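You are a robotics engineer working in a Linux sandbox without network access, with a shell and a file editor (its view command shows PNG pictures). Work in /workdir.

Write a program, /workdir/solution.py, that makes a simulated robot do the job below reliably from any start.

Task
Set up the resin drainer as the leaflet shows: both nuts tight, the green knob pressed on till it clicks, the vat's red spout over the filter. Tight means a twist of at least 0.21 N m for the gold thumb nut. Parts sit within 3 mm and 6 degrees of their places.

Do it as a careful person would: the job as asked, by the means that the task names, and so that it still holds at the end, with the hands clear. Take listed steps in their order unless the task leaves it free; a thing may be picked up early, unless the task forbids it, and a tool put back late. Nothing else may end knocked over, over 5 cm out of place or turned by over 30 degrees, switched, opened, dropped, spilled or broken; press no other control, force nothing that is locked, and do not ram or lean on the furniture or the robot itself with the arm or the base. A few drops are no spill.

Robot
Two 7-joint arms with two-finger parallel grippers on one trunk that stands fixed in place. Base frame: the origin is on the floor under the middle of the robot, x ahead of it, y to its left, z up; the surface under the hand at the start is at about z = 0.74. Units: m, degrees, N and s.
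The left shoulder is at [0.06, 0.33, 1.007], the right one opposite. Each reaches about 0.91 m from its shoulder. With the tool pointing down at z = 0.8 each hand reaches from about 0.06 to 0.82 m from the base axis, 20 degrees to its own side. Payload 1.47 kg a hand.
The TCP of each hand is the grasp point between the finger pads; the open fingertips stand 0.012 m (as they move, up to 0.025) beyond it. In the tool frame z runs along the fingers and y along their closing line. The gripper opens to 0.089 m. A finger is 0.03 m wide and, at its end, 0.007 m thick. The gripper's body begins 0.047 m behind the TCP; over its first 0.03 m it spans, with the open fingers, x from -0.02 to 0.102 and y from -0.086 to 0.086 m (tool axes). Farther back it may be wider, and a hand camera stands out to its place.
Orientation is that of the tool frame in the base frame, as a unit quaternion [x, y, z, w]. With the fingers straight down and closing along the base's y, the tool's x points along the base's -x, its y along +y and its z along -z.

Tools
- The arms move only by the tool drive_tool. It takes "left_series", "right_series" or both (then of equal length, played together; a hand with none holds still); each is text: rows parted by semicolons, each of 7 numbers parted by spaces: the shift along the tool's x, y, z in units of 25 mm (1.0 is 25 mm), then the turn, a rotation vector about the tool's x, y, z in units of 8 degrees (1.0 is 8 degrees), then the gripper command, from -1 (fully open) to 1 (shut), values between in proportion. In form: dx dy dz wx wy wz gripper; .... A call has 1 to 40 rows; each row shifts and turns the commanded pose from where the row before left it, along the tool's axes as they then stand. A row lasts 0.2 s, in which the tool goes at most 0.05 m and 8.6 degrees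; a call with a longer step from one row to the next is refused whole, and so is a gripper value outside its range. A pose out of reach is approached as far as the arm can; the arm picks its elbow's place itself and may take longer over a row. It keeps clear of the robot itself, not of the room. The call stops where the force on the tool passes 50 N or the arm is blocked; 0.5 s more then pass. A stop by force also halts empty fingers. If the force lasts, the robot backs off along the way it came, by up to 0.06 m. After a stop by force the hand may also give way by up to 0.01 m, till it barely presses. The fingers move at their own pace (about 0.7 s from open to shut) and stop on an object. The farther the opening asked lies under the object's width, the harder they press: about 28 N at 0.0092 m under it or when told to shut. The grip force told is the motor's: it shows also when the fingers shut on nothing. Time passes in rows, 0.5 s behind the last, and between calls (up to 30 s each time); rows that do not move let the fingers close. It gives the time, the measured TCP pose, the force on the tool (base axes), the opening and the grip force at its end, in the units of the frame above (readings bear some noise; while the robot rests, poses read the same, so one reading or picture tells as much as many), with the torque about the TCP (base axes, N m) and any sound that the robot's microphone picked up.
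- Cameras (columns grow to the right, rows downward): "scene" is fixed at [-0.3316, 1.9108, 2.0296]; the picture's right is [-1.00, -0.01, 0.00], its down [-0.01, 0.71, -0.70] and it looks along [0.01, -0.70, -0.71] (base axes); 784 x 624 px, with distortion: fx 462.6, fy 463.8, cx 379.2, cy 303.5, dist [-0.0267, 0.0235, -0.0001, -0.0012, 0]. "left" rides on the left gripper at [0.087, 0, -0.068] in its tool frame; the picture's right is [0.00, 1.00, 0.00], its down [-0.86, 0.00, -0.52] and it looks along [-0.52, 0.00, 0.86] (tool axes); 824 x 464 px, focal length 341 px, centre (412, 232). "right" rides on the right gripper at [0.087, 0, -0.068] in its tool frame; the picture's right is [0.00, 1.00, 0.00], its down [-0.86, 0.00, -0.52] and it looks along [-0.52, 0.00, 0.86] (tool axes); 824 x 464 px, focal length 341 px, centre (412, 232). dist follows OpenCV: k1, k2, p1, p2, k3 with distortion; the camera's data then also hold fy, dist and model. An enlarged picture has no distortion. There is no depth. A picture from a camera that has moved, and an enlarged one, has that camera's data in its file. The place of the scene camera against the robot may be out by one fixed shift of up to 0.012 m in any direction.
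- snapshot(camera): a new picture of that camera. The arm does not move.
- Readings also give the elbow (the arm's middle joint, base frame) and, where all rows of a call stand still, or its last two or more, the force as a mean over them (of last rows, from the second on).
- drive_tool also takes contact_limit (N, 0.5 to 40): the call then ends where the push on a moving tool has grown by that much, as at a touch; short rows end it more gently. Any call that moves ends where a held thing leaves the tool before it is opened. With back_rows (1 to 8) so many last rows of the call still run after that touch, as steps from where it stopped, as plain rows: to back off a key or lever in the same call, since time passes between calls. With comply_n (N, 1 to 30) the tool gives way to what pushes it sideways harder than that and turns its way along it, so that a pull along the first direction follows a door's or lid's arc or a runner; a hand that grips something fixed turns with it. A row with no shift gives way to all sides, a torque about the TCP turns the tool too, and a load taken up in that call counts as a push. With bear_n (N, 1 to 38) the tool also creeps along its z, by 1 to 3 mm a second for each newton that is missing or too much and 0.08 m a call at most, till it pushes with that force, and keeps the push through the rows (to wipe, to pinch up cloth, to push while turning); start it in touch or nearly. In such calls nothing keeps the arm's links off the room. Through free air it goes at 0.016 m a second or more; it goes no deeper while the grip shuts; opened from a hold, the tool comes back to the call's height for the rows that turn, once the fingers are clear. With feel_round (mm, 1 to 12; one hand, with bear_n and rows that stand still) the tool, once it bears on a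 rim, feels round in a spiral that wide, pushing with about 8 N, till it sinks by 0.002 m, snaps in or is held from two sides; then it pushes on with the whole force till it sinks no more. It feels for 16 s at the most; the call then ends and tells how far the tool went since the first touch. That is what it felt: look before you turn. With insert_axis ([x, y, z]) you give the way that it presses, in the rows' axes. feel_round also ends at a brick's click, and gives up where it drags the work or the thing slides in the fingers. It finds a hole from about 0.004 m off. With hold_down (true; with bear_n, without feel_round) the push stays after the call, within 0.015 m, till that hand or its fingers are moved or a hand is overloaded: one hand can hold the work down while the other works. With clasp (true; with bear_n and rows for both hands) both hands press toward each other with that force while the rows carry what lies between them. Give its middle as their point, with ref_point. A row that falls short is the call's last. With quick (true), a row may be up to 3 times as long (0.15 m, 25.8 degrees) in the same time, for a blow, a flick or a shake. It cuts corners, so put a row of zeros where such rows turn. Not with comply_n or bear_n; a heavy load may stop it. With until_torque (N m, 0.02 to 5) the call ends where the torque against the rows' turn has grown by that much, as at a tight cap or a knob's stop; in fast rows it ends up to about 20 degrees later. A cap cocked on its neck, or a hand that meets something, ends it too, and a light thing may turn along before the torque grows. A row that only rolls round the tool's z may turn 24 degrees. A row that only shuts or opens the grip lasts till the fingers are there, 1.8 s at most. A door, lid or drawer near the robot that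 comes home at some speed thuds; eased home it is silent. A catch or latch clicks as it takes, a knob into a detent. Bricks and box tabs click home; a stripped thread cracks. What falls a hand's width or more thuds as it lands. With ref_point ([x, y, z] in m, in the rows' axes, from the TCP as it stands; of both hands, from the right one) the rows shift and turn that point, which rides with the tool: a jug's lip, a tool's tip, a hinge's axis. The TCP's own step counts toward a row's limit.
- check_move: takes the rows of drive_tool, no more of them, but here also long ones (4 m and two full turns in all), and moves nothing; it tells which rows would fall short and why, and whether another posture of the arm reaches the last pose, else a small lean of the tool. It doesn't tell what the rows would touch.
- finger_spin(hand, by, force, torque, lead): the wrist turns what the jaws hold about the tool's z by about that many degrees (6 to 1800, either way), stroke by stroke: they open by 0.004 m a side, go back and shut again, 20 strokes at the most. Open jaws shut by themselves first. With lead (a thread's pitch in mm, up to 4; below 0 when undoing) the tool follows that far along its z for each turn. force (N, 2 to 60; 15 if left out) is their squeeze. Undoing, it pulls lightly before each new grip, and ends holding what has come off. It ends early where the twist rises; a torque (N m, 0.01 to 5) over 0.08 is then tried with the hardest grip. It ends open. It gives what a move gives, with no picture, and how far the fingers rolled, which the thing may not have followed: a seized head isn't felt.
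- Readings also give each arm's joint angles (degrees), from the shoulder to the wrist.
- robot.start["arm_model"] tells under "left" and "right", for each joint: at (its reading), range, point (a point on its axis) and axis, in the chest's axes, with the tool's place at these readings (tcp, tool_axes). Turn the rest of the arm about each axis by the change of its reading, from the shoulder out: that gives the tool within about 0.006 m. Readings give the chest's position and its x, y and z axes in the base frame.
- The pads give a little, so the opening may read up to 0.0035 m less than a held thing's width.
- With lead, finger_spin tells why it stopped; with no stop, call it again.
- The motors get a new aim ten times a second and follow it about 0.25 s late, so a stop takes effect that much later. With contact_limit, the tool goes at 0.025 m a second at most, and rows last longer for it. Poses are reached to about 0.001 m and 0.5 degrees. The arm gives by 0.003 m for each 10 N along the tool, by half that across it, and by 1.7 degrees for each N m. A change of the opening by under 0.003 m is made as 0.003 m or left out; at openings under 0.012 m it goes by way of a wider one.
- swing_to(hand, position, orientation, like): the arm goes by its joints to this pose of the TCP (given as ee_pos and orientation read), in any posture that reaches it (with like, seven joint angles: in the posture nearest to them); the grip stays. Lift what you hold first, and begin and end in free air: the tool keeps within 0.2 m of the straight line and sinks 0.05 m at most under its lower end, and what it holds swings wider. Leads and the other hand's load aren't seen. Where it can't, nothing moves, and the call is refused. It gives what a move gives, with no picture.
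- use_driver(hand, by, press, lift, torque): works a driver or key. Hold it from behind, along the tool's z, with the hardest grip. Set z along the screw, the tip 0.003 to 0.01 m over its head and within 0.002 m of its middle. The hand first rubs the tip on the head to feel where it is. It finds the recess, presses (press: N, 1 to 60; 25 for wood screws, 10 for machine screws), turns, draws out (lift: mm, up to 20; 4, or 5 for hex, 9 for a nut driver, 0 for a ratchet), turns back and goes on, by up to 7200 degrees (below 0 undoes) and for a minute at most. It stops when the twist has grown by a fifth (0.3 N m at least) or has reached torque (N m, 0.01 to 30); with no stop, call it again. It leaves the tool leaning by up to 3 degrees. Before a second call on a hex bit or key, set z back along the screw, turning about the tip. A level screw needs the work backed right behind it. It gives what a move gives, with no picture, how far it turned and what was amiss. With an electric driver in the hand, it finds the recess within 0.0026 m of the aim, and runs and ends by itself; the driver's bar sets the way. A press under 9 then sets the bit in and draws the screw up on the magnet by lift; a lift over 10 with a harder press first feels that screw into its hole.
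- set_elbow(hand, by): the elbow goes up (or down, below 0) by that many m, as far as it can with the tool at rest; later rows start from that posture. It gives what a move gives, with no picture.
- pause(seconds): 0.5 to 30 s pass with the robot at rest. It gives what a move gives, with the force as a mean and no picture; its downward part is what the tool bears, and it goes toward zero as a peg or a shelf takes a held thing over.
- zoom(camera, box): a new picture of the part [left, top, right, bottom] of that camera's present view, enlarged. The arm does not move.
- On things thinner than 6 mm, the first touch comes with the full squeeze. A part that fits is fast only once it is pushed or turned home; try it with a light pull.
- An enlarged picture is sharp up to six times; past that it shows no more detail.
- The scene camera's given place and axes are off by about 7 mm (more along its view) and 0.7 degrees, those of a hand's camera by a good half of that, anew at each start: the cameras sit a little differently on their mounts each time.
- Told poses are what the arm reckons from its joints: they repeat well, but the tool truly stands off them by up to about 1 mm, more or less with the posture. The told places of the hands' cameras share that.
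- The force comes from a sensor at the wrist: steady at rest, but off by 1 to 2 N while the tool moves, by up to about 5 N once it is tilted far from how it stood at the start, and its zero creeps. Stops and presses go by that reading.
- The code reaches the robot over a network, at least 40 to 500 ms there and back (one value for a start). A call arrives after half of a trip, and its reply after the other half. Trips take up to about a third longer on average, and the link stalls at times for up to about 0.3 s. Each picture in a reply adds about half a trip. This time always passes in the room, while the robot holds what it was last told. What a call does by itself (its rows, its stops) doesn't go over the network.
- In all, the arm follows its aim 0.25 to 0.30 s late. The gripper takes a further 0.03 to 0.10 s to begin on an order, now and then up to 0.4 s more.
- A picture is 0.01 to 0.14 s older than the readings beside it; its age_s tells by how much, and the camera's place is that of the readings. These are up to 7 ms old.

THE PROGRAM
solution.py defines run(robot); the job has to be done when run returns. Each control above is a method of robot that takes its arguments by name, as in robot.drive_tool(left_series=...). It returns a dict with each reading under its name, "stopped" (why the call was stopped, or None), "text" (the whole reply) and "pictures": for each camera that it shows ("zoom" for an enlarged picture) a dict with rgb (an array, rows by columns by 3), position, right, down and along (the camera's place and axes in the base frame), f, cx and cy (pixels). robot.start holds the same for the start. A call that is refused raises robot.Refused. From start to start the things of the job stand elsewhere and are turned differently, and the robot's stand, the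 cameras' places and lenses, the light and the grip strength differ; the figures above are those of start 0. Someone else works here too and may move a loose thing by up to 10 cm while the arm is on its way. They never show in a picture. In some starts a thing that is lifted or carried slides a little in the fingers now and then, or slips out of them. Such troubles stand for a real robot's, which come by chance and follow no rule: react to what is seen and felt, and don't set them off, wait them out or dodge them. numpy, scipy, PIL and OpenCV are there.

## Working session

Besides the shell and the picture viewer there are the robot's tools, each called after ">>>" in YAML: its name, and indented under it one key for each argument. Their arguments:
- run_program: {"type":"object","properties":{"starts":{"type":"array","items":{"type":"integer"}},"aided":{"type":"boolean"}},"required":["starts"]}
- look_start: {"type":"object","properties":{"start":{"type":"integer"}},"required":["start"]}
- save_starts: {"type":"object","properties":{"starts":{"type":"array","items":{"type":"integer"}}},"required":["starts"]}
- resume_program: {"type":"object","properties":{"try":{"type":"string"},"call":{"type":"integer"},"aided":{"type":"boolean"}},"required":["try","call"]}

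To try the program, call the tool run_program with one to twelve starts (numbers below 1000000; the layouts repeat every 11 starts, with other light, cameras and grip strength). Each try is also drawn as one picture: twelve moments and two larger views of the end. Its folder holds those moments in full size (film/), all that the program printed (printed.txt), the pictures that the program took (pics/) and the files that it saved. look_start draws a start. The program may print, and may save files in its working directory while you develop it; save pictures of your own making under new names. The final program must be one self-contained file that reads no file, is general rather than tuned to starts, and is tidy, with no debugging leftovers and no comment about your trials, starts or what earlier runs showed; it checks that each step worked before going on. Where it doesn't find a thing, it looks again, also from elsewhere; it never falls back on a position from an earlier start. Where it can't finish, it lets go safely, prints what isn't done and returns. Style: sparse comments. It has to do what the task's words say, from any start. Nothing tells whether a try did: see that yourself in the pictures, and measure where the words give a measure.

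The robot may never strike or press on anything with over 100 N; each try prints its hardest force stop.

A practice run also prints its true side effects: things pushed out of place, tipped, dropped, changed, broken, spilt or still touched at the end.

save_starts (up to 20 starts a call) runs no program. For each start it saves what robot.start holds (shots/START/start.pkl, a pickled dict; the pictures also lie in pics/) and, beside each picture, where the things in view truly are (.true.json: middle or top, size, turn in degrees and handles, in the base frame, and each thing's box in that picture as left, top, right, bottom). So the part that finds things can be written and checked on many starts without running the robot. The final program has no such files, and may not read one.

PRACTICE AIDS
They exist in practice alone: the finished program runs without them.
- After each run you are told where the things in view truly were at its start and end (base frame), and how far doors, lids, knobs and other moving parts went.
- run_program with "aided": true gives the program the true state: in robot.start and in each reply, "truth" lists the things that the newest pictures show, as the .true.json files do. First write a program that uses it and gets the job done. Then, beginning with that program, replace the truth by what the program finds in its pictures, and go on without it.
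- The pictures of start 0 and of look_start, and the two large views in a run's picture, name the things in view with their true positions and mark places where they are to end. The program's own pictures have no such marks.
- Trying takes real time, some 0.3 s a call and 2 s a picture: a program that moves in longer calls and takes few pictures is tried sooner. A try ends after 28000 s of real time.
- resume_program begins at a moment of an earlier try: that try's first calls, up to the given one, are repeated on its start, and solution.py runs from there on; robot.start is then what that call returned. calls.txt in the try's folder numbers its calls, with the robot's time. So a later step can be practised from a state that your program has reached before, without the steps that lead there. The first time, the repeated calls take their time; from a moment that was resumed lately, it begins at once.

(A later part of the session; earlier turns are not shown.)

```bash
cd /workdir && cat src/k_tactics.py src/g_plan.py
```

```text
# ---------------------------------------------------------------- which hand, which grip, by way of where

STEPS = (("cap", "scraper"), ("bottle", "spindle"), ("funnel", "roll"), ("filter", "knob"), ("post1", "post2"),
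         ("cradle",), ("nut1", "nut2"), ("vat",))
ORDER = [name for step in STEPS for name in step]
HOVER, HOLE = 0.04, 0.028
YAWS = np.arange(0, 360, 15.0)


class Transfer:
    """One hand takes a part by one grip and brings it to a goal."""

    def __init__(self, name, pick, put, goal, cost):
        self.name, self.pick, self.put, self.goal, self.cost = name, pick, put, goal, cost
        self.blockers = pick.blockers | put.blockers


def cheapest(options):
    return min((option for option in options if option), key=lambda option: option.cost, default=None)


class Tactics:
    def __init__(self, rig, world):
        self.rig, self.world, self.shunned, self.parked, self.blocked = rig, world, {}, {}, []

    def planner(self, hand, poses=None):
        poses = self.world.poses if poses is None else poses
        return Planner(self.rig, hand, self.world.room(), poses, self.parked.get(other(hand)))

    def choose_parking(self):
        for hand, side in zip(HANDS, (1, -1)):
            poses = np.concatenate([shift(x, side * y, 1.16) @ hand_down(YAWS) for x, y in ((0.27, 0.4), (0.33, 0.34))])
            way = self.planner(hand).way(poses, Stroke(), Stroke(), travel=0.2, costs=np.repeat([0, 0.6], len(YAWS)))
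            self.parked[hand] = way.joints if way else self.rig.joints(hand)

    def pick(self, planner, name, pose, grip, movable=()):
        load, touched = skin_balls(name, inverse(grip.pose)), planner.touching(name, pose, 0.002)
        sunk = SEATS[name].depth if SEATS[name].parent in touched else HOLE if "block" in touched else 0.01
        lift, way = Stroke(Z * (sunk + HOVER), 0, grip.width, load), None
        for come in (Stroke(back=0.07, opening=grip.wide, around=grip),
                     Stroke(Z * 0.065, 0.015, grip.wide, around=grip, cost=0.3)):
            if not way or way.cost > 1.5:
                way = cheapest([way, planner.way(alike(name, pose) @ grip.pose, come, lift, name, touched, movable)])
        if way:
            way.grip = grip
            way.cost += grip.cost + self.shunned.get((kind(name), planner.hand, grip), 0)
        return way

    def put(self, planner, name, in_hand, grip, goals, depth, movable=()):
        come, way = Stroke(Z * (depth + HOVER), 0, grip.width, skin_balls(name, in_hand)), None
        touched = planner.touching(name, goals[0], 0.004) if depth else []
        for go in (Stroke(back=0.06, opening=grip.loose, around=grip),
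                   Stroke(Z * 0.055, 0.005, grip.loose, around=grip, cost=0.3)):
            if not way or way.cost > 1.5:
                way = cheapest([way, planner.way(goals @ inverse(in_hand), come, go, name, touched, movable)])
        return way

    def transfer(self, name, poses, goals, depth, movable, picks=None, limit=np.inf):
        """The cheapest transfer of a part, among things that stand at poses, to one of the goals."""
        picks, best = {} if picks is None else picks, None
        rest = {known: pose for known, pose in poses.items() if known != name}
        planners = {hand: (self.planner(hand, poses), self.planner(hand, rest)) for hand in HANDS}
        for grip in sorted(part(name).grips, key=lambda grip: grip.cost):
            for hand, (before, after) in planners.items():
                if grip.cost + 0.4 > limit:
                    return best
                if (hand, grip) not in picks:
                    picks[hand, grip] = self.pick(before, name, poses[name], grip, movable)
                pick = picks[hand, grip]
                if pick and pick.cost + 0.2 < limit:
                    after.now = pick.joints
                    put = self.put(after, name, inverse(grip.pose), grip, goals, depth, movable)
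                    if put and pick.cost + put.cost < limit:
                        best = Transfer(name, pick, put, goals[put.index], pick.cost + put.cost)
                        limit = best.cost
        return best

    def future(self, name):
        """How things will stand when it is the part's turn, and which of them will still be loose."""
        before = [earlier for earlier in ORDER[:ORDER.index(name)] if earlier not in self.world.placed]
        poses = {**self.world.poses, **{earlier: self.world.seat(earlier) for earlier in before}}
        return poses, [loose for loose in self.world.loose() if loose not in before and loose != name]

    def to_seat(self, name, pose=None, limit=np.inf):
        poses, movable = self.future(name)
        poses[name] = poses[name] if pose is None else pose
        return self.transfer(name, poses, alike(name, self.world.seat(name)), SEATS[name].depth, movable, None, limit)

    def reachable(self, name, poses, movable):
        planners = [self.planner(hand, poses) for hand in HANDS]
        movable = [loose for loose in movable if loose != name]
        return any(self.pick(planner, name, poses[name], grip, movable) for grip in part(name).grips for planner in planners)

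    def press(self, top):
        """A way to bring the tips of the shut fingers down on a point."""
        tilts = np.array(MILD)
        tips = [Grip(0, 0, tilt, beyond=15 / np.tan(np.radians(abs(tilt) or 90))).pose for tilt in tilts]
        poses = np.concatenate([shift(*top[:3, 3]) @ rot_z(YAWS) @ pose for pose in tips])
        stroke, costs = Stroke(Z * 0.04, 0.0, 0.0), np.repeat(np.abs(tilts) / 15, len(YAWS))
        return cheapest(self.planner(hand).way(poses, stroke, stroke, "knob", ["roll", "spindle"], costs=costs)
                        for hand in HANDS)

    def wrench(self, name):
        """A way to take hold of a nut, and the angle that the hand can then turn it clockwise."""
        seat, best = self.world.seat(name), (np.inf, None, 0)
        for grip in part(name).grips[:len(MILD)]:
            for hand in HANDS:
                if grip.cost + 0.8 < best[0]:
                    way, sweep = self.planner(hand, {**self.world.poses, name: seat}).sweep(shift(*seat[:3, 3]), grip, name)
                    if way and way.cost + grip.cost + 300 / sweep < best[0]:
                        way.grip, best = grip, (way.cost + grip.cost + 300 / sweep, way, sweep)
        return best[1:]

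    def spots(self, name, near, count=7):
        """Free places on the bench, best first."""
        world = self.world
        grid = np.mgrid[0.29:0.72:0.02, -0.44:0.45:0.02].reshape(2, -1).T
        gap = np.minimum(grid[:, 0] - world.low[0] + 0.04, grid[:, 1] - world.low[1] - 0.03)
        for known, pose in world.poses.items():
            if known != name:
                points = apply(pose, part(known).skin)
                room = np.linalg.norm(grid[:, None] - points[:, :2], axis=2) - 0.15 * (points[:, 2] - BENCH)
                gap = np.minimum(gap, room.min(1) - 0.03 * (known == "base"))
        for spot in self.blocked:
            gap = np.minimum(gap, np.linalg.norm(grid - spot, axis=1) - 0.05)
        gap -= 0.8 * part(name).mesh.radius
        score = np.minimum(gap, 0.08) - 0.1 * np.abs(grid[:, 0] - 0.42) - 0.04 * np.linalg.norm(grid - near[:2], axis=1)
        score[gap < 0.0] = -np.inf
        while count and np.isfinite(score.max()):
            spot, count = grid[score.argmax()], count - 1
            score[np.linalg.norm(grid - spot, axis=1) < 0.09] = -np.inf
            yield spot

    @staticmethod
    def resting(name, spot, rest):
        """The poses in which the part may lie so on that spot."""
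        poses = shift(*spot, BENCH) @ rot_z(YAWS) @ shift(*-middle(name, rest)[:2]) @ rest
        return poses if abs(rest[2, 2]) > 0.99 else np.concatenate([alike(name, pose)[::2] for pose in poses[::2]])

    def to_spot(self, name, fixed=(), limit=np.inf):
        """The cheapest transfer to a free place from which the part can go on to its seat, failing that to any."""
        world, picks, best, tried, halfway = self.world, {}, None, 0, []
        movable = [loose for loose in world.loose() if loose != name and loose not in fixed]
        for rest in part(name).rests[name == "scraper":]:
            for spot in self.spots(name, middle(name, world.poses[name])):
                first = self.transfer(name, world.poses, self.resting(name, spot, rest), 0, movable, picks, limit - 1)
                second = first and self.to_seat(name, first.goal, limit - first.cost)
                if second:
                    first.cost += second.cost
                    best, limit, tried = first, first.cost, tried + 1
                elif first:
                    first.cost += lean(rest) / 30
                    halfway.append(first)
                if tried >= 2 or (best and best.cost < 4):
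                    return best
            if best:
                return best
        return cheapest(halfway) if np.isinf(limit) else None

    def viewpoint(self, point, seen_from, distance):
        """A way to bring a camera to where it sees the point, from another side than before."""
        poses = np.concatenate([hand_down(YAWS[::2], pitch) for pitch in (10, -10, -25, -40, -55)])
        poses = shift(*point) @ poses @ shift(*-(EYE + GAZE * distance))
        eyes = apply(poses, EYE[None])[:, 0]
        rays = point + (eyes - point)[:, None] * np.linspace(0.15, 1, 16)[:, None]
        rays = np.concatenate([rays, np.full(rays.shape[:2] + (1,), 0.004)], 2)
        costs = np.where(poses[:, 2, 3] < BENCH + distance - 0.12, np.inf, 1.5 * (1 - unit(eyes - point)[:, 2]))
        for eye in seen_from:
            costs += 3 * np.maximum(0, unit(eyes - point) @ unit(eye - point) - 0.6)
        ways = []
        for hand in HANDS:
            planner = self.planner(hand)
            hidden = np.min(list(planner.gaps(rays, ["room"]).values()), axis=0, initial=1) < 0
            ways.append(planner.way(poses, Stroke(), Stroke(), costs=costs + 2 * hidden))
        return cheapest(ways)
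# ---------------------------------------------------------------- planning

HOME = np.array([15.0, -25.0, 0.0, 120.0, 0.0, 80.0, 0.0])


class Stroke:
    """A straight move to or from a working pose, with the jaws' opening and what they hold or lie round."""

    def __init__(self, world=(0, 0, 0), back=0.0, opening=WIDEST, load=None, around=None, cost=0.0):
        self.world, self.back, self.opening = np.array(world, float), back, opening
        self.load, self.around, self.cost = load, around, cost

    def poses(self, working, share):
        return shift(*self.world * share) @ working @ shift(0, 0, -self.back * share)

    def shares(self, step):
        return np.linspace(0, 1, int((np.linalg.norm(self.world) + self.back) / step) + 2)


class Way:
    """How one hand comes to a working pose and leaves it."""

    def __init__(self, hand, index, pose, come, go, joints, cost, blockers):
        self.hand, self.index, self.pose, self.come, self.go = hand, index, pose, come, go
        self.joints, self.cost, self.blockers = joints, cost, blockers
        self.grip = None


class Planner:
    """Plans for one hand among the things as they stand now."""

    def __init__(self, rig, hand, room, poses, mate=None):
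        self.hand, self.chain, self.now = hand, rig.chain[hand], rig.joints(hand)
        self.things = {name: Obstacle(part(name).solids, pose) for name, pose in poses.items()}
        self.things["room"] = Obstacle(room)
        self.trunk = trunk(rig.chain.values())
        self.mate = rig.balls(other(hand), mate, 3)

    def gaps(self, balls, skip=()):
        return {name: thing.gaps(balls) for name, thing in self.things.items() if name not in skip}

    def touching(self, name, pose, within):
        return [known for known, gap in self.gaps(skin_balls(name, pose)[None], [name]).items() if gap[0] < within]

    def own_gap(self, arm, hand):
        """Gap of an arm and its hand to the rest of the robot."""
        both = np.concatenate([arm[:, 1:], hand], 1)
        return np.minimum.reduce([self.trunk.gaps(both), ball_gaps(both, self.mate) - 0.02,
                                  ball_gaps(hand, arm[:, :5])])

    def hand_gaps(self, poses, stroke, work, touched):
        """Gaps of the gripper and its load along a stroke; the fingers may reach round the work."""
        along = np.stack([stroke.poses(poses, share) for share in stroke.shares(0.012)], 1)
        balls = gripper_balls(stroke.opening)
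        gaps = self.gaps(carried(along, balls).reshape(len(poses), -1, 4), [work])
        if stroke.load is not None:
            swept = carried(along[:, ::2], stroke.load).reshape(len(poses), -1, 4)
            for name, gap in self.gaps(swept, ["room", work, *touched]).items():
                gaps[name] = np.minimum(gaps[name], gap)
        elif stroke.around:
            slim = balls * [1, 1, 1, 0.5] + [0, 0, 0, 0.0035]
            local = carried(stroke.around.pose @ inverse(poses)[:, None] @ along, slim)
            gaps[work] = Obstacle(part(work).solids).gaps(local.reshape(len(poses), -1, 4))
        return gaps

    def posture_cost(self, q, travel):
        elbow = self.chain.links(q)[1][:, 2, 3] - self.chain.shoulder[2]
        return (np.maximum(0, 30 - self.chain.room(q)) / 25 + np.maximum(0, 55 - q[:, 3]) / 30
                + np.maximum(0, 0.1 - elbow) * 4 + np.abs(q - HOME)[:, :6].sum(1) / 700
                + travel * np.abs(q - self.now).max(1) / 250)

    def way(self, poses, come, go, work=None, touched=(), movable=(), travel=1.0, costs=0.0):
        """The best way to one of the poses, or None. Things in movable may stand in it, at a price."""
        def price(gaps):
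            total = np.zeros(len(next(iter(gaps.values()))))
            for name, gap in gaps.items():
                total += np.where(gap < 0, 4.0 if name in movable else np.inf, 0)
            near = [gap for name, gap in gaps.items() if name not in ("room", work, *touched)]
            return total + np.clip(1 - np.min(near, axis=0, initial=1) / 0.015, 0, 1)

        index = np.flatnonzero(np.linalg.norm(poses[:, :3, 3] - self.chain.shoulder, axis=1) < 0.91)
        if not len(index):
            return None
        inward, outward = (self.hand_gaps(poses[index], stroke, work, touched) for stroke in (come, go))
        gaps = {name: np.minimum(inward.get(name, 1), outward.get(name, 1)) for name in {*inward, *outward}}
        cost = price(gaps) + (np.zeros(len(poses)) + costs)[index]
        free = np.flatnonzero(np.isfinite(cost))
        if not len(free):
            return None
        k, q = self.chain.solve(poses[index[free]], step=7.0, margin=10.0)
        k = free[k]
        cost = cost[k] + self.posture_cost(q, travel)
        order = np.argsort(cost)
        for batch in np.split(order, [40, 200, 800, 2400])[:4]:
            if not len(batch):
                break
            working, total = poses[index[k[batch]]], cost[batch]
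            arms, ends, sound = [], [], np.ones(len(batch), bool)
            for stroke in (come, go):
                at = q[batch]
                for share in stroke.shares(0.03):
                    at, left = self.chain.follow(at, stroke.poses(working, share), 3 if share else 0)
                    links = self.chain.links(at)
                    arms.append(arm_balls(links))
                    sound &= (left < 5e-4) & (self.chain.room(at) > 8) & (at[:, 3] > 29)
                    sound &= self.own_gap(arms[-1], carried(links[3], gripper_balls(stroke.opening)[:14])) > 0.005
                ends.append(at)
            arm_gaps = {name: gap - 0.004 for name, gap in self.gaps(np.concatenate(arms, 1)).items()}
            total = np.where(sound, total + price(arm_gaps), np.inf)
            best = total.argmin()
            if np.isfinite(total[best]):
                j = k[batch[best]]
                blockers = {name for name in movable if name in gaps and min(gaps[name][j], arm_gaps[name][best]) < 0}
                return Way(self.hand, index[j], working[best], come, go, ends[0][best],
                           total[best] + come.cost + go.cost, blockers)
        return None

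    def sweep(self, centre, grip, work):
        """The way to where the hand can turn a gripped thing farthest clockwise about the upright, and that angle."""
        step, stroke = 7.5, Stroke(back=0.05, opening=grip.loose, around=grip)
        poses = centre @ rot_z(-np.arange(0, 360, step)) @ grip.pose
        free = np.min(list(self.hand_gaps(poses, stroke, work, ()).values()), axis=0) > -0.0005
        k, q = self.chain.solve(poses, step=7.0, margin=13.0)
        k, q = k[free[k]], q[free[k]]
        alive, at, sweeps = np.arange(len(k)), q.copy(), np.zeros(len(k))
        for count in range(45):
            index, left = (k[alive] + count) % len(poses), 0.0
            if grip.tilt:
                at, left = self.chain.follow(at, poses[index], 2)
            else:
                at[:, 6] += step * self.chain.sign[6] * (count > 0)
            sound = free[index] & (left < 5e-4) & (self.chain.room(at) > 12) & (at[:, 3] > 36)
            if count % 3 == 0 and sound.any():
                links = self.chain.links(at)
                sound &= self.own_gap(arm_balls(links), carried(links[3], gripper_balls(grip.loose)[:14])) > 0.005
                sound &= np.min(list(self.gaps(arm_balls(links)).values()), axis=0) > 0.004
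            alive, at = alive[sound], at[sound]
            sweeps[alive] = count * step
            if not len(alive):
                break
        if not len(k) or sweeps.max() < 40:
            return None, 0
        cost = self.posture_cost(q, 0.5)
        for j in np.argsort(cost + 300 / np.maximum(sweeps, 1))[:20]:
            at, left = q[j:j + 1], 0.0
            for share in stroke.shares(0.02):
                at, left = self.chain.follow(at, stroke.poses(poses[k[j:j + 1]], share), 3)
            if left[0] < 5e-4 and self.chain.room(at[0]) > 8 and sweeps[j] >= 40:
                return Way(self.hand, k[j], poses[k[j]], stroke, stroke, at[0], cost[j], set()), sweeps[j]
        return None, 0

    def clearance(self, q, opening, load):
        """Least gap of the whole arm at each posture, with room for the load to slide down."""
        links = self.chain.links(q)
        arm, hand = arm_balls(links), carried(links[3], gripper_balls(opening))
        if load is not None:
            hand = np.concatenate([hand, carried(links[3], load[::2]), carried(mm(z=-25) @ links[3], load[1::2])], 1)
        own = self.own_gap(arm, np.concatenate([hand[:, :14], hand[:, 14::6]], 1))
        return np.minimum(np.min(list(self.gaps(np.concatenate([arm, hand], 1)).values()), axis=0), own + 0.02)

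    def route(self, goal, opening, load, seed=0):
        """Postures that lead to goal along free straight lines in joint space, or None."""
        ends = np.array([self.now, goal])
        end_tools, end_gaps = self.chain.tool(ends), self.clearance(ends, opening, load)

        def free(a, b):
            q = a + (b - a) * np.linspace(0, 1, int(np.linalg.norm(b - a) / 1.2) + 2)[:, None]
            for some in (q[::8], q):
                tools = self.chain.tool(some)[:, :3, 3]
                away = np.linalg.norm(tools[:, None] - end_tools[:, :3, 3], axis=2)
                needed = np.minimum(0.028, (np.minimum(end_gaps, 0.012) - 0.002 + 0.15 * away).min(1))
                if (self.clearance(some, opening, load) < needed).any():
                    return False
            return True

        rng, nodes, known = np.random.default_rng(seed), ends, {}
        for level in range(7):
            if level:
                more = self.detours(ends, end_tools, level, rng)
                nodes = np.concatenate([nodes, more[self.clearance(more, opening, load) > 0.028]])
            length = np.abs(nodes[:, None] - nodes).max(2) + 0.3 * np.linalg.norm(nodes[:, None] - nodes, axis=2) + 45
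            for _ in range(40):
                for (i, j), good in known.items():
                    length[i, j] = length[j, i] = length[i, j] if good else np.inf
                before = dijkstra(length, indices=1, return_predecessors=True)[1]
                if before[0] < 0:
                    break
                path = [0]
                while path[-1] != 1:
                    path.append(before[path[-1]])
                for leg in zip(path, path[1:]):
                    if leg not in known:
                        known[leg] = free(*nodes[list(leg)])
                    if not known[leg]:
                        break
                else:
                    return nodes[path[1:]]
        return None

    def detours(self, ends, tools, level, rng):
        """Postures to go by: the ends raised and drawn in, then more and more scattered ones."""
        share = rng.random((12 * level, 1))
        q = np.concatenate([np.repeat(ends, 8, axis=0), ends[0] * (1 - share) + ends[1] * share])
        q[16:] += rng.normal(0, 8 * (level - 1), q[16:].shape)
        start = self.chain.tool(q)
        inward = unit((self.chain.shoulder - start[:, :3, 3]) * [1, 1, 0])
        step = inward * rng.uniform(0, 0.07 * level, (len(q), 1)) + Z * rng.uniform(0.03, 0.2, (len(q), 1))
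        step[16:, 2] = np.maximum(0, BENCH + rng.uniform(0.25, 0.5, len(q) - 16) - start[16:, 2, 3])
        for share in np.linspace(0.25, 1, 4):
            q = self.chain.follow(q, shift(*step.T * share) @ start, 2)[0]
        return q[(self.chain.room(q) > 10) & (q[:, 3] > 35)]
```

```bash
cd /workdir && cat dev/t_find.py dev/load.py dev/drops.py; grep -n "post" src/d_parts.py
```

```text
# t_find.py RUNS [names] [-v]: replay the three-view searches of runs
exec(open('/workdir/dev/load.py').read())
import re
np.set_printoptions(precision=1)
JD=[]; _j=World.judge; _g=World.guesses
def guesses(self,*a):
    JD.clear()
    for c,h,g in _g(self,*a): JD.append(0); yield c,h,g
def judge(self,g,v):
    r=_j(self,g,v)
    if JD: JD[-1]=max(JD[-1],round(float(r),2))
    return r
World.guesses,World.judge=guesses,judge
def cases(run):
    """(name, view ids, near or None) for each search's first three views, and the close views if they follow"""
    folder=f"/workdir/runs/{run.replace('_','_start')}"; M=rmeta(run); ids=sorted(int(f.split('/v')[-1][:3]) for f in glob.glob(folder+'/v*_search.jpg'))
    n=0; out=[]; name=None; seen={}
    for l in open(folder+'/log.txt'):
        m=re.search(r'#(\d+)',l)
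        if m: n=int(m[1])
        m=re.search(r'> search ==== (\w+)',l)
        if m: name,n0=m[1],n
        elif name and '< find' in l:
            vs=[k for k in ids if n0<M[k]['call']<=n+1]; n0=n+1
            if vs: out.append((name,vs))
        elif re.search(r'> (install|screw|press|finish|put_away|insert)',l): name=None
    return M,out
def world_of(d,name):
    w=World(); w.poses={k:v for k,v in d['poses'].items() if k!=name}; w.placed=set(d['placed'])-{name}; w.on=dict(d['on']); w.low,w.high=d['low'],d['high']; return w
def truth_of(M,vs,name,w):
    ts=[t for k in vs for t in M[k]['truth'] if NAMES.get(t['name'])==kind(name)]
    ts=[t for t in ts if not any(kind(n)==kind(name) and np.linalg.norm(middle(n,p)-t['centre'])<0.012 for n,p in w.poses.items())]
    return ts[-1] if ts else None
if __name__=='__main__':
    only=[a for a in sys.argv[1:] if a[0].isalpha()]; most=int(([a[2:] for a in sys.argv if a[:2]=='-n'] or [4])[0])
    for run in [a for a in sys.argv[1:] if a[0].isdigit()]:
        M,cs=cases(run); count={}
        for name,vs in cs:
            if only and kind(name) not in only: continue
            d=M[vs[0]]; w=world_of(d,name); t=truth_of(M,vs,name,w); key=(name,t and tuple(np.round(t['centre'],2))); count[key]=count.get(key,0)+1
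            if count[key]>most: continue
            views=[rview(run,k) for k in vs]; near=None
            if len(vs)<=3:
                A=sum(np.eye(3)-np.outer(v.camera[:3,2],v.camera[:3,2]) for v in views); near=np.linalg.lstsq(A,sum((np.eye(3)-np.outer(v.camera[:3,2],v.camera[:3,2]))@v.camera[:3,3] for v in views),rcond=None)[0]
            w.lost[name]=shift(0.1,0.8,0.74); t0=time.process_time(); s=w.find(name,views,near,0.3,True)
            e=(middle(name,w.poses[name])-t['centre'])*1000 if t and s else None
            bad=(t is not None and (e is None or np.abs(e).max()>3.5 or min(abs(lean(w.poses[name])-t['tilt']),abs(180-lean(w.poses[name])-t['tilt'])+999*(name!='roll'))>5 or s<0.8)) or (t is None and s>0.6)
            if bad or '-v' in sys.argv: print('BAD' if bad else '   ',run,name,f'v{vs[0]}+{len(vs)}',f'{s:.2f}',w.on.get(name) or '','ASKEW'*bool(w.askew.get(name)),JD,e if t else 'unseen',t and s and f"tilt {lean(w.poses[name]):.0f}/{t['tilt']}",f'{time.process_time()-t0:.0f}s',flush=True)
            count['n']=count.get('n',0)+1
        print(run,count.get('n'),'cases')
import glob,sys,pickle,time
for _f in sorted(glob.glob('/workdir/src/[a-y]_*.py')): exec(compile(open(_f).read(),_f,'exec'))
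np.set_printoptions(precision=3,suppress=True,linewidth=170)
def savei(n,im): cv2.imwrite(n,np.ascontiguousarray(im[...,::-1]))
def start(s): return pickle.load(open(f'/workdir/shots/{s}/start.pkl','rb'))
exec(open('/workdir/dev/truth.py').read())
L0={h:Lens() for h in HANDS}
def lview(f,lens=None):
    d=pickle.load(open(f,'rb')); t=d['told']
    if lens is None:
        lens=Lens(); lens.mount=d['mount']; lens.green=d.get('green',np.log(np.array([95,125,100.])).astype('f4'))
    v=View(dict(rgb=d['rgb'],position=t[:3,3],right=t[:3,0],down=t[:3,1],along=t[:3,2],f=d['f'],cx=d['centre'][0]+.5,cy=d['centre'][1]+.5),lens,d['tool'],d['opening'],d.get('arm',np.zeros((0,4)))); v.hand=d['hand']; v.opening=d['opening']
    return v
def overlay(v,bodies,box=None,k=3,gain=1.4):
    box=box or (0,0,824,464); im=cv2.resize(np.clip(v.rgb[box[1]:box[3],box[0]:box[2]]*gain,0,255).astype('u1'),None,fx=k,fy=k,interpolation=cv2.INTER_CUBIC)
    for i,(m,p) in enumerate(bodies):
        o=Outline(v,m,p,bodies[:i]+bodies[i+1:],150)
        for u in (v.project(apply(p,o.local))[0]-box[:2]+.5)*k-.5: cv2.circle(im,(int(round(u[0])),int(round(u[1]))),1 if k>1.2 else 0,(255,255,0) if i%2 else (0,255,255),-1)
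    return im
def tposes(L):
    res={}
    for t in L:
        k=NAMES[t['name']]
        if k in('post','nut'): k+='2' if k+'1' in res else '1'
        res[k]=tpose(t)
    return res
def survey(s,run='011'):
    d=pickle.load(open(f'/workdir/runs/{run}_start{s}/survey.pkl','rb')); lens={h:Lens() for h in HANDS}; vs=[]; seen={}
    for v in d['views']:
        h=v['hand']; st=v['state']
        vs.append(View(v['pic'],lens[h],frame(st[h+'_ee_pos'],Rotation.from_quat(st[h+'_orientation']).as_matrix()),st[h+'_opening'],armb(d['start'],st,other(h)))); vs[-1].hand=h
        for t in st.get('truth',[]): seen[(t['name'],tuple(np.round(np.array(t['centre'])*50)))]=t
    return vs,tposes(seen.values())
CC=dict(bench=(0,90,0),blue=(0,0,255),lime=(120,255,0),pink=(255,100,255),red=(255,0,0),orange=(255,128,0),yellow=(255,255,0),wood=(170,120,70),grey=(128,128,128))
def classes(v):
    im=sum(v.colour([n])[...,None]*np.array(c) for n,c in CC.items())
    k=v.colour(['black'])[...,None]; w=v.colour(['white'])[...,None]
    return (im*(1-k)*(1-w)+255*w).astype('u1')

def armb(s0,st,h):
    chest=frame(s0["chest position"], np.array(s0["chest axes"]).T); links=Chain(s0['arm_model'][h],chest).links(st[h+'_joint angles'])
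    return np.concatenate([arm_balls(links),carried(links[3],gripper_balls(WIDEST))])

def rview(run,k):
    """view k of a run like '013_4'; .d holds the state after it was used"""
    folder=f"/workdir/runs/{run.replace('_','_start')}"; f=glob.glob(f'{folder}/v{k:03d}.pkl')
    if not f: return None
    d=pickle.load(open(f[0],'rb')); t=d['told']
    allp=sorted((x for x in glob.glob(f"{folder}/pics/*.png") if 'scene' not in x),key=lambda x:(int(x.split('/')[-1].split('_')[0]),x)); g=[allp[k-1]]
    assert np.abs(np.array(json.load(open(g[0][:-3]+'json'))['position'])-t[:3,3]).max()<5e-4,(run,k)
    lens=Lens(); lens.mount=d['mount']; lens.green=d['green']
    v=View(dict(rgb=cv2.imread(g[0])[...,::-1].copy(),position=t[:3,3],right=t[:3,0],down=t[:3,1],along=t[:3,2],f=d['f'],cx=d['centre'][0]+.5,cy=d['centre'][1]+.5),lens,d['tool'],d['opening'],d['arm'])
    v.hand,v.opening,v.d,v.k,v.run=d['hand'],d['opening'],d,k,run; v.zoomed=d['f']>360
    return v
def rmeta(run):
    return {int(f[-7:-4]):pickle.load(open(f,'rb')) for f in sorted(glob.glob(f"/workdir/runs/{run.replace('_','_start')}/v*.pkl"))}
def true_of(d,name,near):
    ts=[t for t in d['truth'] if NAMES.get(t['name'])==kind(name)]
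    return min(ts,key=lambda t:np.linalg.norm(np.array(t['centre'])-near)) if ts else None
def rsurvey(run,n=9):
    folder=f"/workdir/runs/{run.replace('_','_start')}"; lens={h:Lens() for h in HANDS}; vs=[]
    allp=sorted((x for x in glob.glob(f"{folder}/pics/*.png") if 'scene' not in x),key=lambda x:(int(x.split('/')[-1].split('_')[0]),x))
    M=rmeta(run); n=min(M)-1
    mount={d['hand']:inverse(d['tool'])@d['told'] for d in M.values()}
    for f in allp[:n]:
        j=json.load(open(f[:-3]+'json')); h=f.split('_')[-1][:-4]; pic=dict(j,rgb=cv2.imread(f)[...,::-1].copy())
        cam=frame(j['position'],np.column_stack([j['right'],j['down'],j['along']])); tool=cam@inverse(mount[h]); tool[:3,:3]=Rotation.from_matrix(tool[:3,:3]).as_matrix()
        v=View(pic,lens[h],tool,WIDEST,np.zeros((0,4))); v.hand=h; vs.append(v)
    return vs
# practice only: open the jaws on purpose to rehearse the recovery
DROP = dict(rng=None, seen=set(), count=0, when=None)
def drop_now(job):
    h, rig = job.held, job.rig; asked = rig.asked[h.hand]; DROP['when'] = None
    log('PRINT DROP', h.name, (job.here()[:3, 3] * 1000).round())
    rig.jaws(h.hand, h.grip.wide + 0.01); rig.jaws(h.hand, asked)
_pick0 = Worker.pick
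def pick0(self, name, way):
    if DROP['rng'] is None: DROP['rng'] = np.random.default_rng(int(self.rig.robot.start['pictures']['left']['rgb'].sum()))
    _pick0(self, name, way); rng = DROP['rng']
    if name not in DROP['seen'] and DROP['count'] < MAXDROPS and rng.random() < PDROP.get(kind(name), PDROP['']):
        DROP['count'] += 1; DROP['when'] = rng.choice(['lift', 'swing', 'hover'], p=[0.2, 0.55, 0.25])
    DROP['seen'].add(name)
    if DROP['when'] == 'lift': drop_now(self); self.feel()
Worker.pick = pick0
_swing0 = Rig.swing
def swing0(self, hand, goal, splits=2):
    job = D['job']
    if DROP['when'] == 'swing' and job.held and job.held.hand == hand and DROP['rng'].random() < 0.7:
        DROP['when'] = None; s = DROP['rng'].uniform(0.2, 1); _swing0(self, hand, self.joints(hand) * (1 - s) + goal * s); drop_now(job); return
    _swing0(self, hand, goal, splits)
Rig.swing = swing0
_hover0 = Worker.hover
def hover0(self, *a):
    way = _hover0(self, *a)
    if DROP['when']: drop_now(self); self.feel()
    return way
Worker.hover = hover0
MAXDROPS, PDROP = 4, {'': 0.35, 'cradle': 0.2, 'vat': 0.2}
149:    "post": Part(
210:    "post1": Seat("base", mm(*SOCKETS[0], 14), 22, (0.3, 0.3, 0, 0.8, 0.8, 1.2)),
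211:    "post2": Seat("base", mm(*SOCKETS[1], 14), 22, (0.3, 0.3, 0, 0.8, 0.8, 1.2)),
```

```bash
cd /workdir && cat src/h_rig.py; cat dev/debug.py
```

```text
# ---------------------------------------------------------------- the robot

class Rig:
    """The robot's calls, in terms of poses."""

    def __init__(self, robot):
        self.robot, self.state = robot, dict(robot.start)
        chest = frame(self.state["chest position"], np.array(self.state["chest axes"]).T)
        self.chain = {hand: Chain(self.state["arm_model"][hand], chest) for hand in HANDS}
        self.lens = {hand: Lens() for hand in HANDS}
        self.asked = {hand: self.opening(hand) for hand in HANDS}
        self.heard, self.last = "", {}

    def call(self, name, **arguments):
        try:
            reply = getattr(self.robot, name)(**arguments)
        except self.robot.Refused as refusal:
            raise Trouble(f"{name} was refused: {refusal}") from None
        self.state.update(reply)
        self.heard += str(reply.get("heard") or "")
        return reply

    def tool(self, hand):
        return frame(self.state[hand + "_ee_pos"], Rotation.from_quat(self.state[hand + "_orientation"]).as_matrix())

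    def joints(self, hand):
        return np.array(self.state[hand + "_joint angles"], float)

    def opening(self, hand):
        return float(self.state[hand + "_opening"])

    def force(self, hand):
        return np.array(self.state[hand + "_ft_force"], float)

    def twist_about(self, hand, centre):
        """The torque on the tool about the upright through a point."""
        return self.state[hand + "_moment"][2] + np.cross(self.tool(hand)[:3, 3] - centre, self.force(hand))[2]

    def clicked(self):
        return "snap" in self.heard or "click" in self.heard

    def balls(self, hand, joints=None, every=1):
        links = self.chain[hand].links(self.joints(hand) if joints is None else joints)
        return np.concatenate([arm_balls(links), carried(links[3], gripper_balls(WIDEST)[::every])])

    def view(self, hand, picture):
        return View(picture, self.lens[hand], self.tool(hand), self.opening(hand), self.balls(other(hand)))

    def snapshot(self, hand):
        self.last[hand] = self.view(hand, self.call("snapshot", camera=hand)["pictures"][hand])
        return self.last[hand]

    def zoom(self, hand, point, half):
        """An enlarged picture of what lies within half (m) of a point, in the view that the hand has now."""
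        last = self.last[hand]
        uv, depth = last.project(apply(last.tool @ inverse(self.tool(hand)), point[None])[0])
        size = np.clip(half * last.f / depth, last.size[1] / 11, last.size[1] / 2) * last.size / last.size[1]
        centre = np.clip(uv, size, last.size - size)
        box = [int(v) for v in (*centre - size, *centre + size)]
        return self.view(hand, self.call("zoom", camera=hand, box=box)["pictures"]["zoom"])

    def rows(self, hand, steps, **options):
        """Play (shift, turn) steps, given along the tool's axes."""
        grip = np.clip(1 - 2 * self.asked[hand] / WIDEST, -1, 1)
        text = ";".join(" ".join(f"{v:.4f}" for v in (*step[:3] / 0.025, *np.degrees(step[3:]) / 8, grip))
                        for step in np.asarray(steps, float))
        return self.call("drive_tool", **{hand + "_series": text}, **options)

    def drive(self, hand, *goals, speed=0.1, rest=0, **options):
        """Straight lines through the goals."""
        here, steps = self.tool(hand), []
        for goal in goals:
            turn = turn_between(here, goal)
            count = int(max(apart(here, goal) / (0.2 * speed), np.degrees(np.linalg.norm(turn)) / 5)) + 1
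            for k in range(count):
                along = blend(here, goal, k / count)[:3, :3].T @ (goal[:3, 3] - here[:3, 3])
                steps.append(np.concatenate([along, turn]) / count)
            here = goal
        steps += [np.zeros(6)] * rest
        for first in range(0, len(steps), 40):
            reply = self.rows(hand, steps[first:first + 40], **options)
            if reply["stopped"]:
                break
        return reply

    def circle(self, hand, centre, degrees, rise, step=None, **options):
        """Turn the tool about the upright through centre. Tells how far it went, and whether it was stopped."""
        start = self.tool(hand)
        upright = lean(start) > 177 and np.linalg.norm(start[:2, 3] - centre[:2]) < 0.003
        count = int(abs(degrees) / (step or (7 if not upright else 13 if options else 22))) + 1
        batch = 10 if options and not upright else 40
        if upright:
            row = np.array([0, 0, -rise, 0, 0, -np.radians(degrees)]) / count
        else:
            move = inverse(start) @ shift(*centre + Z * rise / count) @ rot_z(degrees / count) @ shift(*-centre) @ start
            row = np.concatenate([move[:3, 3], turn_between(np.eye(4), move)])
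        for first in range(0, count, batch):
            stopped = self.rows(hand, [row] * min(batch, count - first), **options)["stopped"]
            if stopped:
                break
        went = heading(self.tool(hand) @ inverse(start))
        return degrees / 2 + wrap(went - degrees / 2), bool(stopped)

    def jaws(self, hand, opening):
        self.asked[hand] = min(opening, WIDEST)
        return self.rows(hand, np.zeros((1, 6)))

    def swing(self, hand, goal, splits=2):
        """To a posture, in legs short enough for the arm to keep to the line in joint space."""
        chain, start = self.chain[hand], self.joints(hand)
        path = chain.tool(start + (goal - start) * np.linspace(0, 1, 21)[:, None])[:, :3, 3]
        line = path[0] + (path[-1] - path[0]) * np.linspace(0, 1, 21)[:, None]
        wide = np.linalg.norm(path - line, axis=1).max() > 0.14 or path[:, 2].min() < min(path[[0, -1], 2]) - 0.03
        if not wide:
            pose = chain.tool(goal)
            try:
                reply = self.call("swing_to", hand=hand, position=pose[:3, 3].tolist(), like=goal.tolist(),
                                  orientation=Rotation.from_matrix(pose[:3, :3]).as_quat().tolist())
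            except Trouble:
                if not splits:
                    raise
            else:
                if reply["stopped"]:
                    raise Trouble(f"the {hand} arm stopped: {reply['stopped']}")
                return
        for posture in ((start + goal) / 2, goal):
            self.swing(hand, posture, splits - (not wide))
import pickle, time, traceback, functools, json
np.set_printoptions(precision=2, suppress=True, linewidth=220)
LOG = open('log.txt', 'a'); D = dict(clock=0, n=0, pic=0, depth=0, job=None, truth=[], t0=time.time())
_print = print
def log(*a): _print(f"{D['clock']:6.1f}", ' ' * D['depth'], *a, file=LOG, flush=True)
def print(*a): log('PRINT', *a); _print(f"{D['clock']:.0f}", *a)
NAMES = {'drainer base':'base','square post':'post','small brown bottle':'bottle','blue funnel':'funnel','pink filter':'filter','yellow cradle':'cradle','small black vat':'vat','orange scraper':'scraper','red bottle top':'cap','wooden spindle':'spindle','short paper roll':'roll','gold thumb nut':'nut','green knob':'knob','wooden parts block':'block','leaflet':'leaflet'}
def vs_truth(name, pose):
    p = apply(pose, part(name).mesh.points); c = middle(name, pose)
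    ts = [t for t in D['truth'] if NAMES.get(t['name']) == kind(name)]
    if not ts: return ''
    t = min(ts, key=lambda t: np.linalg.norm(np.array(t['centre']) - c))
    return f"T{((c - t['centre']) * 1000).round(1)} tilt {lean(pose):.1f}/{t['tilt']}" + ('' if part(name).round else f" yaw {wrap(heading(pose) - t['yaw'], 360 / part(name).symmetry):.1f}")
def dd(a, b, name):
    return f"d{((middle(name, b) - middle(name, a)) * 1000).round(1)} {np.degrees(np.linalg.norm(turn_between(a, b))):.1f}deg"
_call = Rig.call
def call(self, name, **k):
    r = _call(self, name, **k); D['clock'] = r.get('clock', D['clock']); D['n'] += 1
    if 'truth' in r and r.get('pictures'): D['truth'] = r['truth']
    h = k.get('hand') or k.get('camera') or ('left' if 'left_series' in k else 'right')
    if name not in ('snapshot', 'zoom'):
        rows = k.get(h + '_series', '').count(';') + 1; o = {a: b for a, b in k.items() if a in ('contact_limit', 'until_torque')}
        log(f"#{D['n']}", name[:5], h[0], rows if name == 'drive_tool' else '', o or '', 'p', (np.array(r[h + '_ee_pos']) * 1000).round(1), 'F', r[h + '_ft_force'], 'M', r[h + '_moment'], 'w', round(r[h + '_opening'] * 1000, 1), r[h + '_grasp_force'],
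            'q', np.array(r[h + '_joint angles']).round().astype(int).tolist() if name == 'swing_to' or 'until_torque' in k else '', ('STOP ' + r['stopped'][:110]) if r.get('stopped') else '', ('HEARD ' + str(r['heard'])) if r.get('heard') else '')
    return r
Rig.call = call
_view = Rig.view
def view(self, hand, picture):
    v = _view(self, hand, picture); D['pic'] += 1; v.id, v.hand, v.opening, v.call = D['pic'], hand, self.opening(hand), D['n']; return v
Rig.view = view
def keep(v, tag):
    j = D['job']; bodies = j.world.bodies('leaflet') + v.screens[1:]
    im = np.clip(v.rgb * 1.25, 0, 255).astype('u1')
    for i, (m, p) in enumerate(bodies):
        if v.faces(m, p):
            o = Outline(v, m, p, bodies[:i] + bodies[i + 1:], 90)
            for u in v.project(apply(p, o.local))[0]: cv2.circle(im, (int(round(u[0])), int(round(u[1]))), 1, (255, 255, 0) if i >= len(j.world.bodies('leaflet')) else (0, 255, 255), -1)
    cv2.imwrite(f'v{v.id:03d}_{tag}.jpg', im[..., ::-1], [1, 85])
    pickle.dump(dict(call=v.call, told=v.told, f=v.f, centre=v.centre, hand=v.hand, tool=v.tool, opening=v.opening, arm=v.arm, mount=v.lens.mount, green=v.lens.green, poses=dict(j.world.poses), placed=set(j.world.placed), on=dict(j.world.on), low=j.world.low, high=j.world.high,
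                     held=j.held and (j.held.name, j.held.pose, part(j.held.name).grips.index(j.held.grip)), gripped=j.held and j.held.gripped, truth=D['truth'], joints={h: j.rig.joints(h) for h in HANDS}), open(f'v{v.id:03d}.pkl', 'wb'))
def trace(cls, name, before=None, after=None):
    f = getattr(cls, name)
    def g(self, *a, **k):
        if isinstance(self, Worker): D['job'] = self
        if before: log('>', name, before(self, *a, **k)); D['depth'] += 1
        t = time.process_time()
        try: r = f(self, *a, **k)
        finally:
            if before: D['depth'] -= 1
        if after:
            s = after(self, r, *a, **k)
            if s is not None: log('<', name, s, f'[{time.process_time() - t:.0f}s]' if time.process_time() - t > 2 else '')
        return r
    setattr(cls, name, g)
def desc(t): return 'None' if not t else f"{t.name} {t.pick.hand[0]} g{part(t.name).grips.index(t.pick.grip)}({t.pick.grip.tilt}) {t.pick.cost:.1f}+{t.put.cost:.1f}={t.cost:.1f} {sorted(t.blockers) or ''} to {t.goal[:2, 3].round(3)}"
for n in ('install', 'set_aside', 'screw', 'search'): trace(Job, n, lambda s, name, *a, **k: '==== ' + name)
for n in ('press_knob', 'put_away', 'insert', 'set_down', 'finish', 'release', 'abandon'): trace(Job, n, lambda s, *a, **k: '==')
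trace(Job, 'fetch', lambda s, t, *a: desc(t))
trace(Job, 'survey', lambda s: '', lambda s, r: (sorted(s.world.lost), [np.r_[l.mount[:3, 3] * 1000, np.degrees(turn_between(np.eye(4), l.mount))].round(1).tolist() for l in s.rig.lens.values()], s.world.low, s.world.high))
trace(Job, 'lower', None, lambda s, r, goal, *a: f"height {r * 1000:.1f} off {((s.rig.tool(s.held.hand) @ s.held.pose - goal)[:2, 3] * 1000).round(1)}")
trace(Job, 'tighten', None, lambda s, r, *a: r)
trace(Job, 'confirm', None, lambda s, r, hand, name: f"{name} seat {dd(s.world.seat(name), s.world.poses[name], name)}")
trace(Tactics, 'wrench', None, lambda s, r, name: r[0] and (r[0].hand, r[0].grip.tilt, r[1]))
trace(World, 'find', None, lambda s, r, name, *a, **k: f"{name} {r:.2f} " + (f"{middle(name, s.poses[name]).round(3)} on {s.on.get(name)}{' ASKEW' * bool(s.askew.get(name))} {D.pop('jd', '')} {vs_truth(name, s.poses[name])}" if name in s.poses else ''))
trace(Rig, 'circle', None, lambda s, r, h, c, *a, **k: f"{r[0]:.1f} {r[1]} twist {s.twist_about(h, c):.3f}")
_sup = Guess.support; _tint = tint
def support(self, *a): r = _sup(self, *a); D.setdefault('sup', []).append(round(float(r), 2)); D['npts'] = sum(len(o.local) for o in self.outlines); return r
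def tint(*a): D['tint'] = r = _tint(*a); return r
Guess.support = support
_evi = Guess.evidence
def evidence(self): r = _evi(self); D.setdefault('ev', []).append(round(float(r))); return r
Guess.evidence = evidence
trace(World, 'turn_round', None, lambda s, r, name, v: f"{name} FLIP {D['ev'][-2:]} {vs_truth(name, s.poses[name])}" if r else None)
_refit = World.refit
def refit(self, name, views, slack=None):
    a = self.poses[name]; D['sup'] = []; r = _refit(self, name, views, slack)
    if r is not None or slack: log(' refit', f'v{views[0].id}', name, bool(r) if r is not None else r, D['sup'], D.get('npts'), 'tint %.2f %.2f %d' % D['tint'], dd(a, self.poses[name], name), vs_truth(name, self.poses[name]))
    return r
World.refit = refit
_fh = Worker.fit_held
def fit_held(self, views, felt=0.0):
    h = self.held; a = h.pose; g = h.gripped; D['ev'] = []; _fh(self, views, felt); view = views[0]
    log(' held', f'v{view.id}', h.name, [max(D['ev'][:2]), max(D['ev'][2:] or [0])], 'SLID' * (g is not h.gripped), f'felt {felt * 1000:.0f}' if felt else '', dd(a, h.pose, h.name), vs_truth(h.name, view.tool @ h.pose))
Worker.fit_held = fit_held
_pic = Worker.picture
def flush():
    for x in D.get('last') or (): keep(*x)
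    D['last'] = None
def picture(self, hand, close=None, felt=0.0):
    flush(); v = _pic(self, hand, close, felt); D['last'] = [(x, (self.held.name if self.held else 'look') + '_z' * i) for i, x in enumerate(v)]; return v
Worker.picture = picture
_call2 = Rig.call
def call2(self, name, **k):
    flush(); return _call2(self, name, **k)
Rig.call = call2
_run = run
def run(robot):
    try: _run(robot)
    except Exception:
        log(traceback.format_exc()); _print('CRASH', traceback.format_exc()[-300:])
    finally: log('real', round(time.time() - D['t0']), 'cpu', round(time.process_time()), 'calls', D['n'], 'pics', D['pic'])

_gone = World.gone
def gone(self, name, views):
    r = _gone(self, name, views)
    if r or (name in BRIGHT and D['tint'][2] >= 15 and D['tint'][0] < 0.4): log(' GONE' if r else ' faint', f'v{views[0].id}', name, 'tint %.2f %.2f %d' % D['tint'])
    return r
World.gone = gone
_search = Rig.snapshot
def snapshot(self, hand):
    v = _search(self, hand); j = D['job']
    if j.world.lost and j.world.poses: keep(v, 'search')
    return v
Rig.snapshot = snapshot

_route = Planner.route
def route(self, goal, opening, load, seed=0):
    r = _route(self, goal, opening, load, seed)
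    if r is None:
        ends = np.array([self.now, goal]); log('NOROUTE', self.hand, ends.round().tolist(), self.clearance(ends, opening, load) * 1000, self.chain.tool(ends)[:, :3, 3].tolist())
        D['nr'] = D.get('nr', 0) + 1; pickle.dump((self.hand, ends, opening, load, dict(D['job'].world.poses), D['job'].world.room(), self.mate), open(f"noroute{D['nr']}.pkl", 'wb'))
    return r
Planner.route = route

_judge = World.judge; _guesses = World.guesses
def guesses(self, *a):
    D['jd'] = []
    for c, h, g in _guesses(self, *a):
        D['jd'].append(0); yield c, h, g
def judge(self, g, v):
    r = _judge(self, g, v)
    if D.get('jd'): D['jd'][-1] = max(D['jd'][-1], round(float(r), 2))
    return r
World.guesses, World.judge = guesses, judge
```

```bash
cd /workdir && sed -n 145,160p src/d_parts.py; export OMP_NUM_THREADS=1; (python3 dev/t_find.py 026_27 post -n6 -v > /tmp/a.txt 2>&1 & python3 dev/t_find.py 026_34 post -n6 -v > /tmp/b.txt 2>&1; wait); cat /tmp/a.txt /tmp/b.txt; ls runs/026_start27/v01[789]*jpg runs/026_start34/v11[012]*jpg
```

```text
               (0, 5))],
        [drum(18, 0, 10), drum(27, 10, 27), drum(30, 27, 38)], ROUND,
        grips(60, 29, TILTS) + shallow(60, 24) + from_below(60, 38.2) + all_round(60, 32.5),
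        [rot_y(-47), HEAD_DOWN, ON_SIDE]),
    "post": Part(
        ("wood", "grey", "black"),
        [brick(19.4, 19.4, 0, 161.7), lathe((0, 161.7), (3.8, 161.7), (3.8, 181), (3, 183), (0, 183), sides=18)],
        [box(20, 20, 0, 162), drum(4, 162, 184)], 4,
        grips(20, 126, TILTS, beyond=7) + flat(20, 85, 7.7, 1) + all_round(20, 70), [ON_SIDE]),
    "cradle": Part(
        ("yellow",),
        [brick(214, 36, 0, 7.6)] + [piece for s in (1, -1) for piece in (
            hole(4.7, 7.6, (s * 92, 0)), brick(4.8, 26.8, 7.6, 55, (s * 49.5, 0)),
            slab([(-60, 0), (45, 0), (45, 58.3), (-60, 9.4)], s * 28.5, 13),
            slab([(-74, 0), (-60, 0), (-60, 9.4), (-65.9, 22), (-74, 18.7)], s * 28.5, 13))],
        [box(214, 36, 0, 8)] + [solid for s in (1, -1) for solid in (
    026_27 post2 v14+3 0.87   [0.41, 0, 0.87, 0.36, 0] [-1.  -0.9  0.5] tilt 0/0 3s
BAD 026_27 post2 v17+3 0.36   [0.29, 0, 0.34, 0.39, 0] [ 49.6 154.2 -81.3] tilt 90/0 3s
BAD 026_27 post2 v20+7 0.50   [0.35, 1.11, 0.34, 0.53, 0.44] [  2.3 187.4 -81.3] tilt 90/0 5s
BAD 026_27 post2 v27+3 0.35   [0, 0, 0.06, 0.38, 0] [ 485.9 1046.2  -81.3] tilt 90/0 3s
026_27 4 cases
BAD 026_34 post2 v110+3 0.57 block  [0.01, 0.57, 0.36, 0.35, 0.34] [ 175.9 -310.9    6.4] tilt 3/0 4s
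BAD 026_34 post2 v113+3 1.01   [0, 0.99, 1.01, 1.01, 0.99] [-279.4  351.3    0.5] tilt 0/0 3s
BAD 026_34 post2 v116+7 0.64 block  [0.43, 1.03, 0.42, 0.66, 0.58] [ 227.8 -119.7    6.5] tilt 2/0 4s
BAD 026_34 post2 v123+3 0.74  ASKEW [0.41, 1.19, 0, 0.82, 0.82] [ 461.3 -696.9    3.1] tilt 150/0 4s
BAD 026_34 post2 v125+4 0.49 block  [0.14, 0.49, 0.2, 0.48, 0.48] [ 168.6 -243.4    6.4] tilt 2/0 4s
BAD 026_34 post2 v129+3 1.01   [0, 0.99, 1.01, 0.82, 0.82] [-281.4  338.1    0.5] tilt 0/0 3s
026_34 6 cases
runs/026_start27/v017_search.jpg
runs/026_start27/v018_search.jpg
runs/026_start27/v019_search.jpg
runs/026_start34/v110_search.jpg
runs/026_start34/v111_search.jpg
runs/026_start34/v112_search.jpg
```

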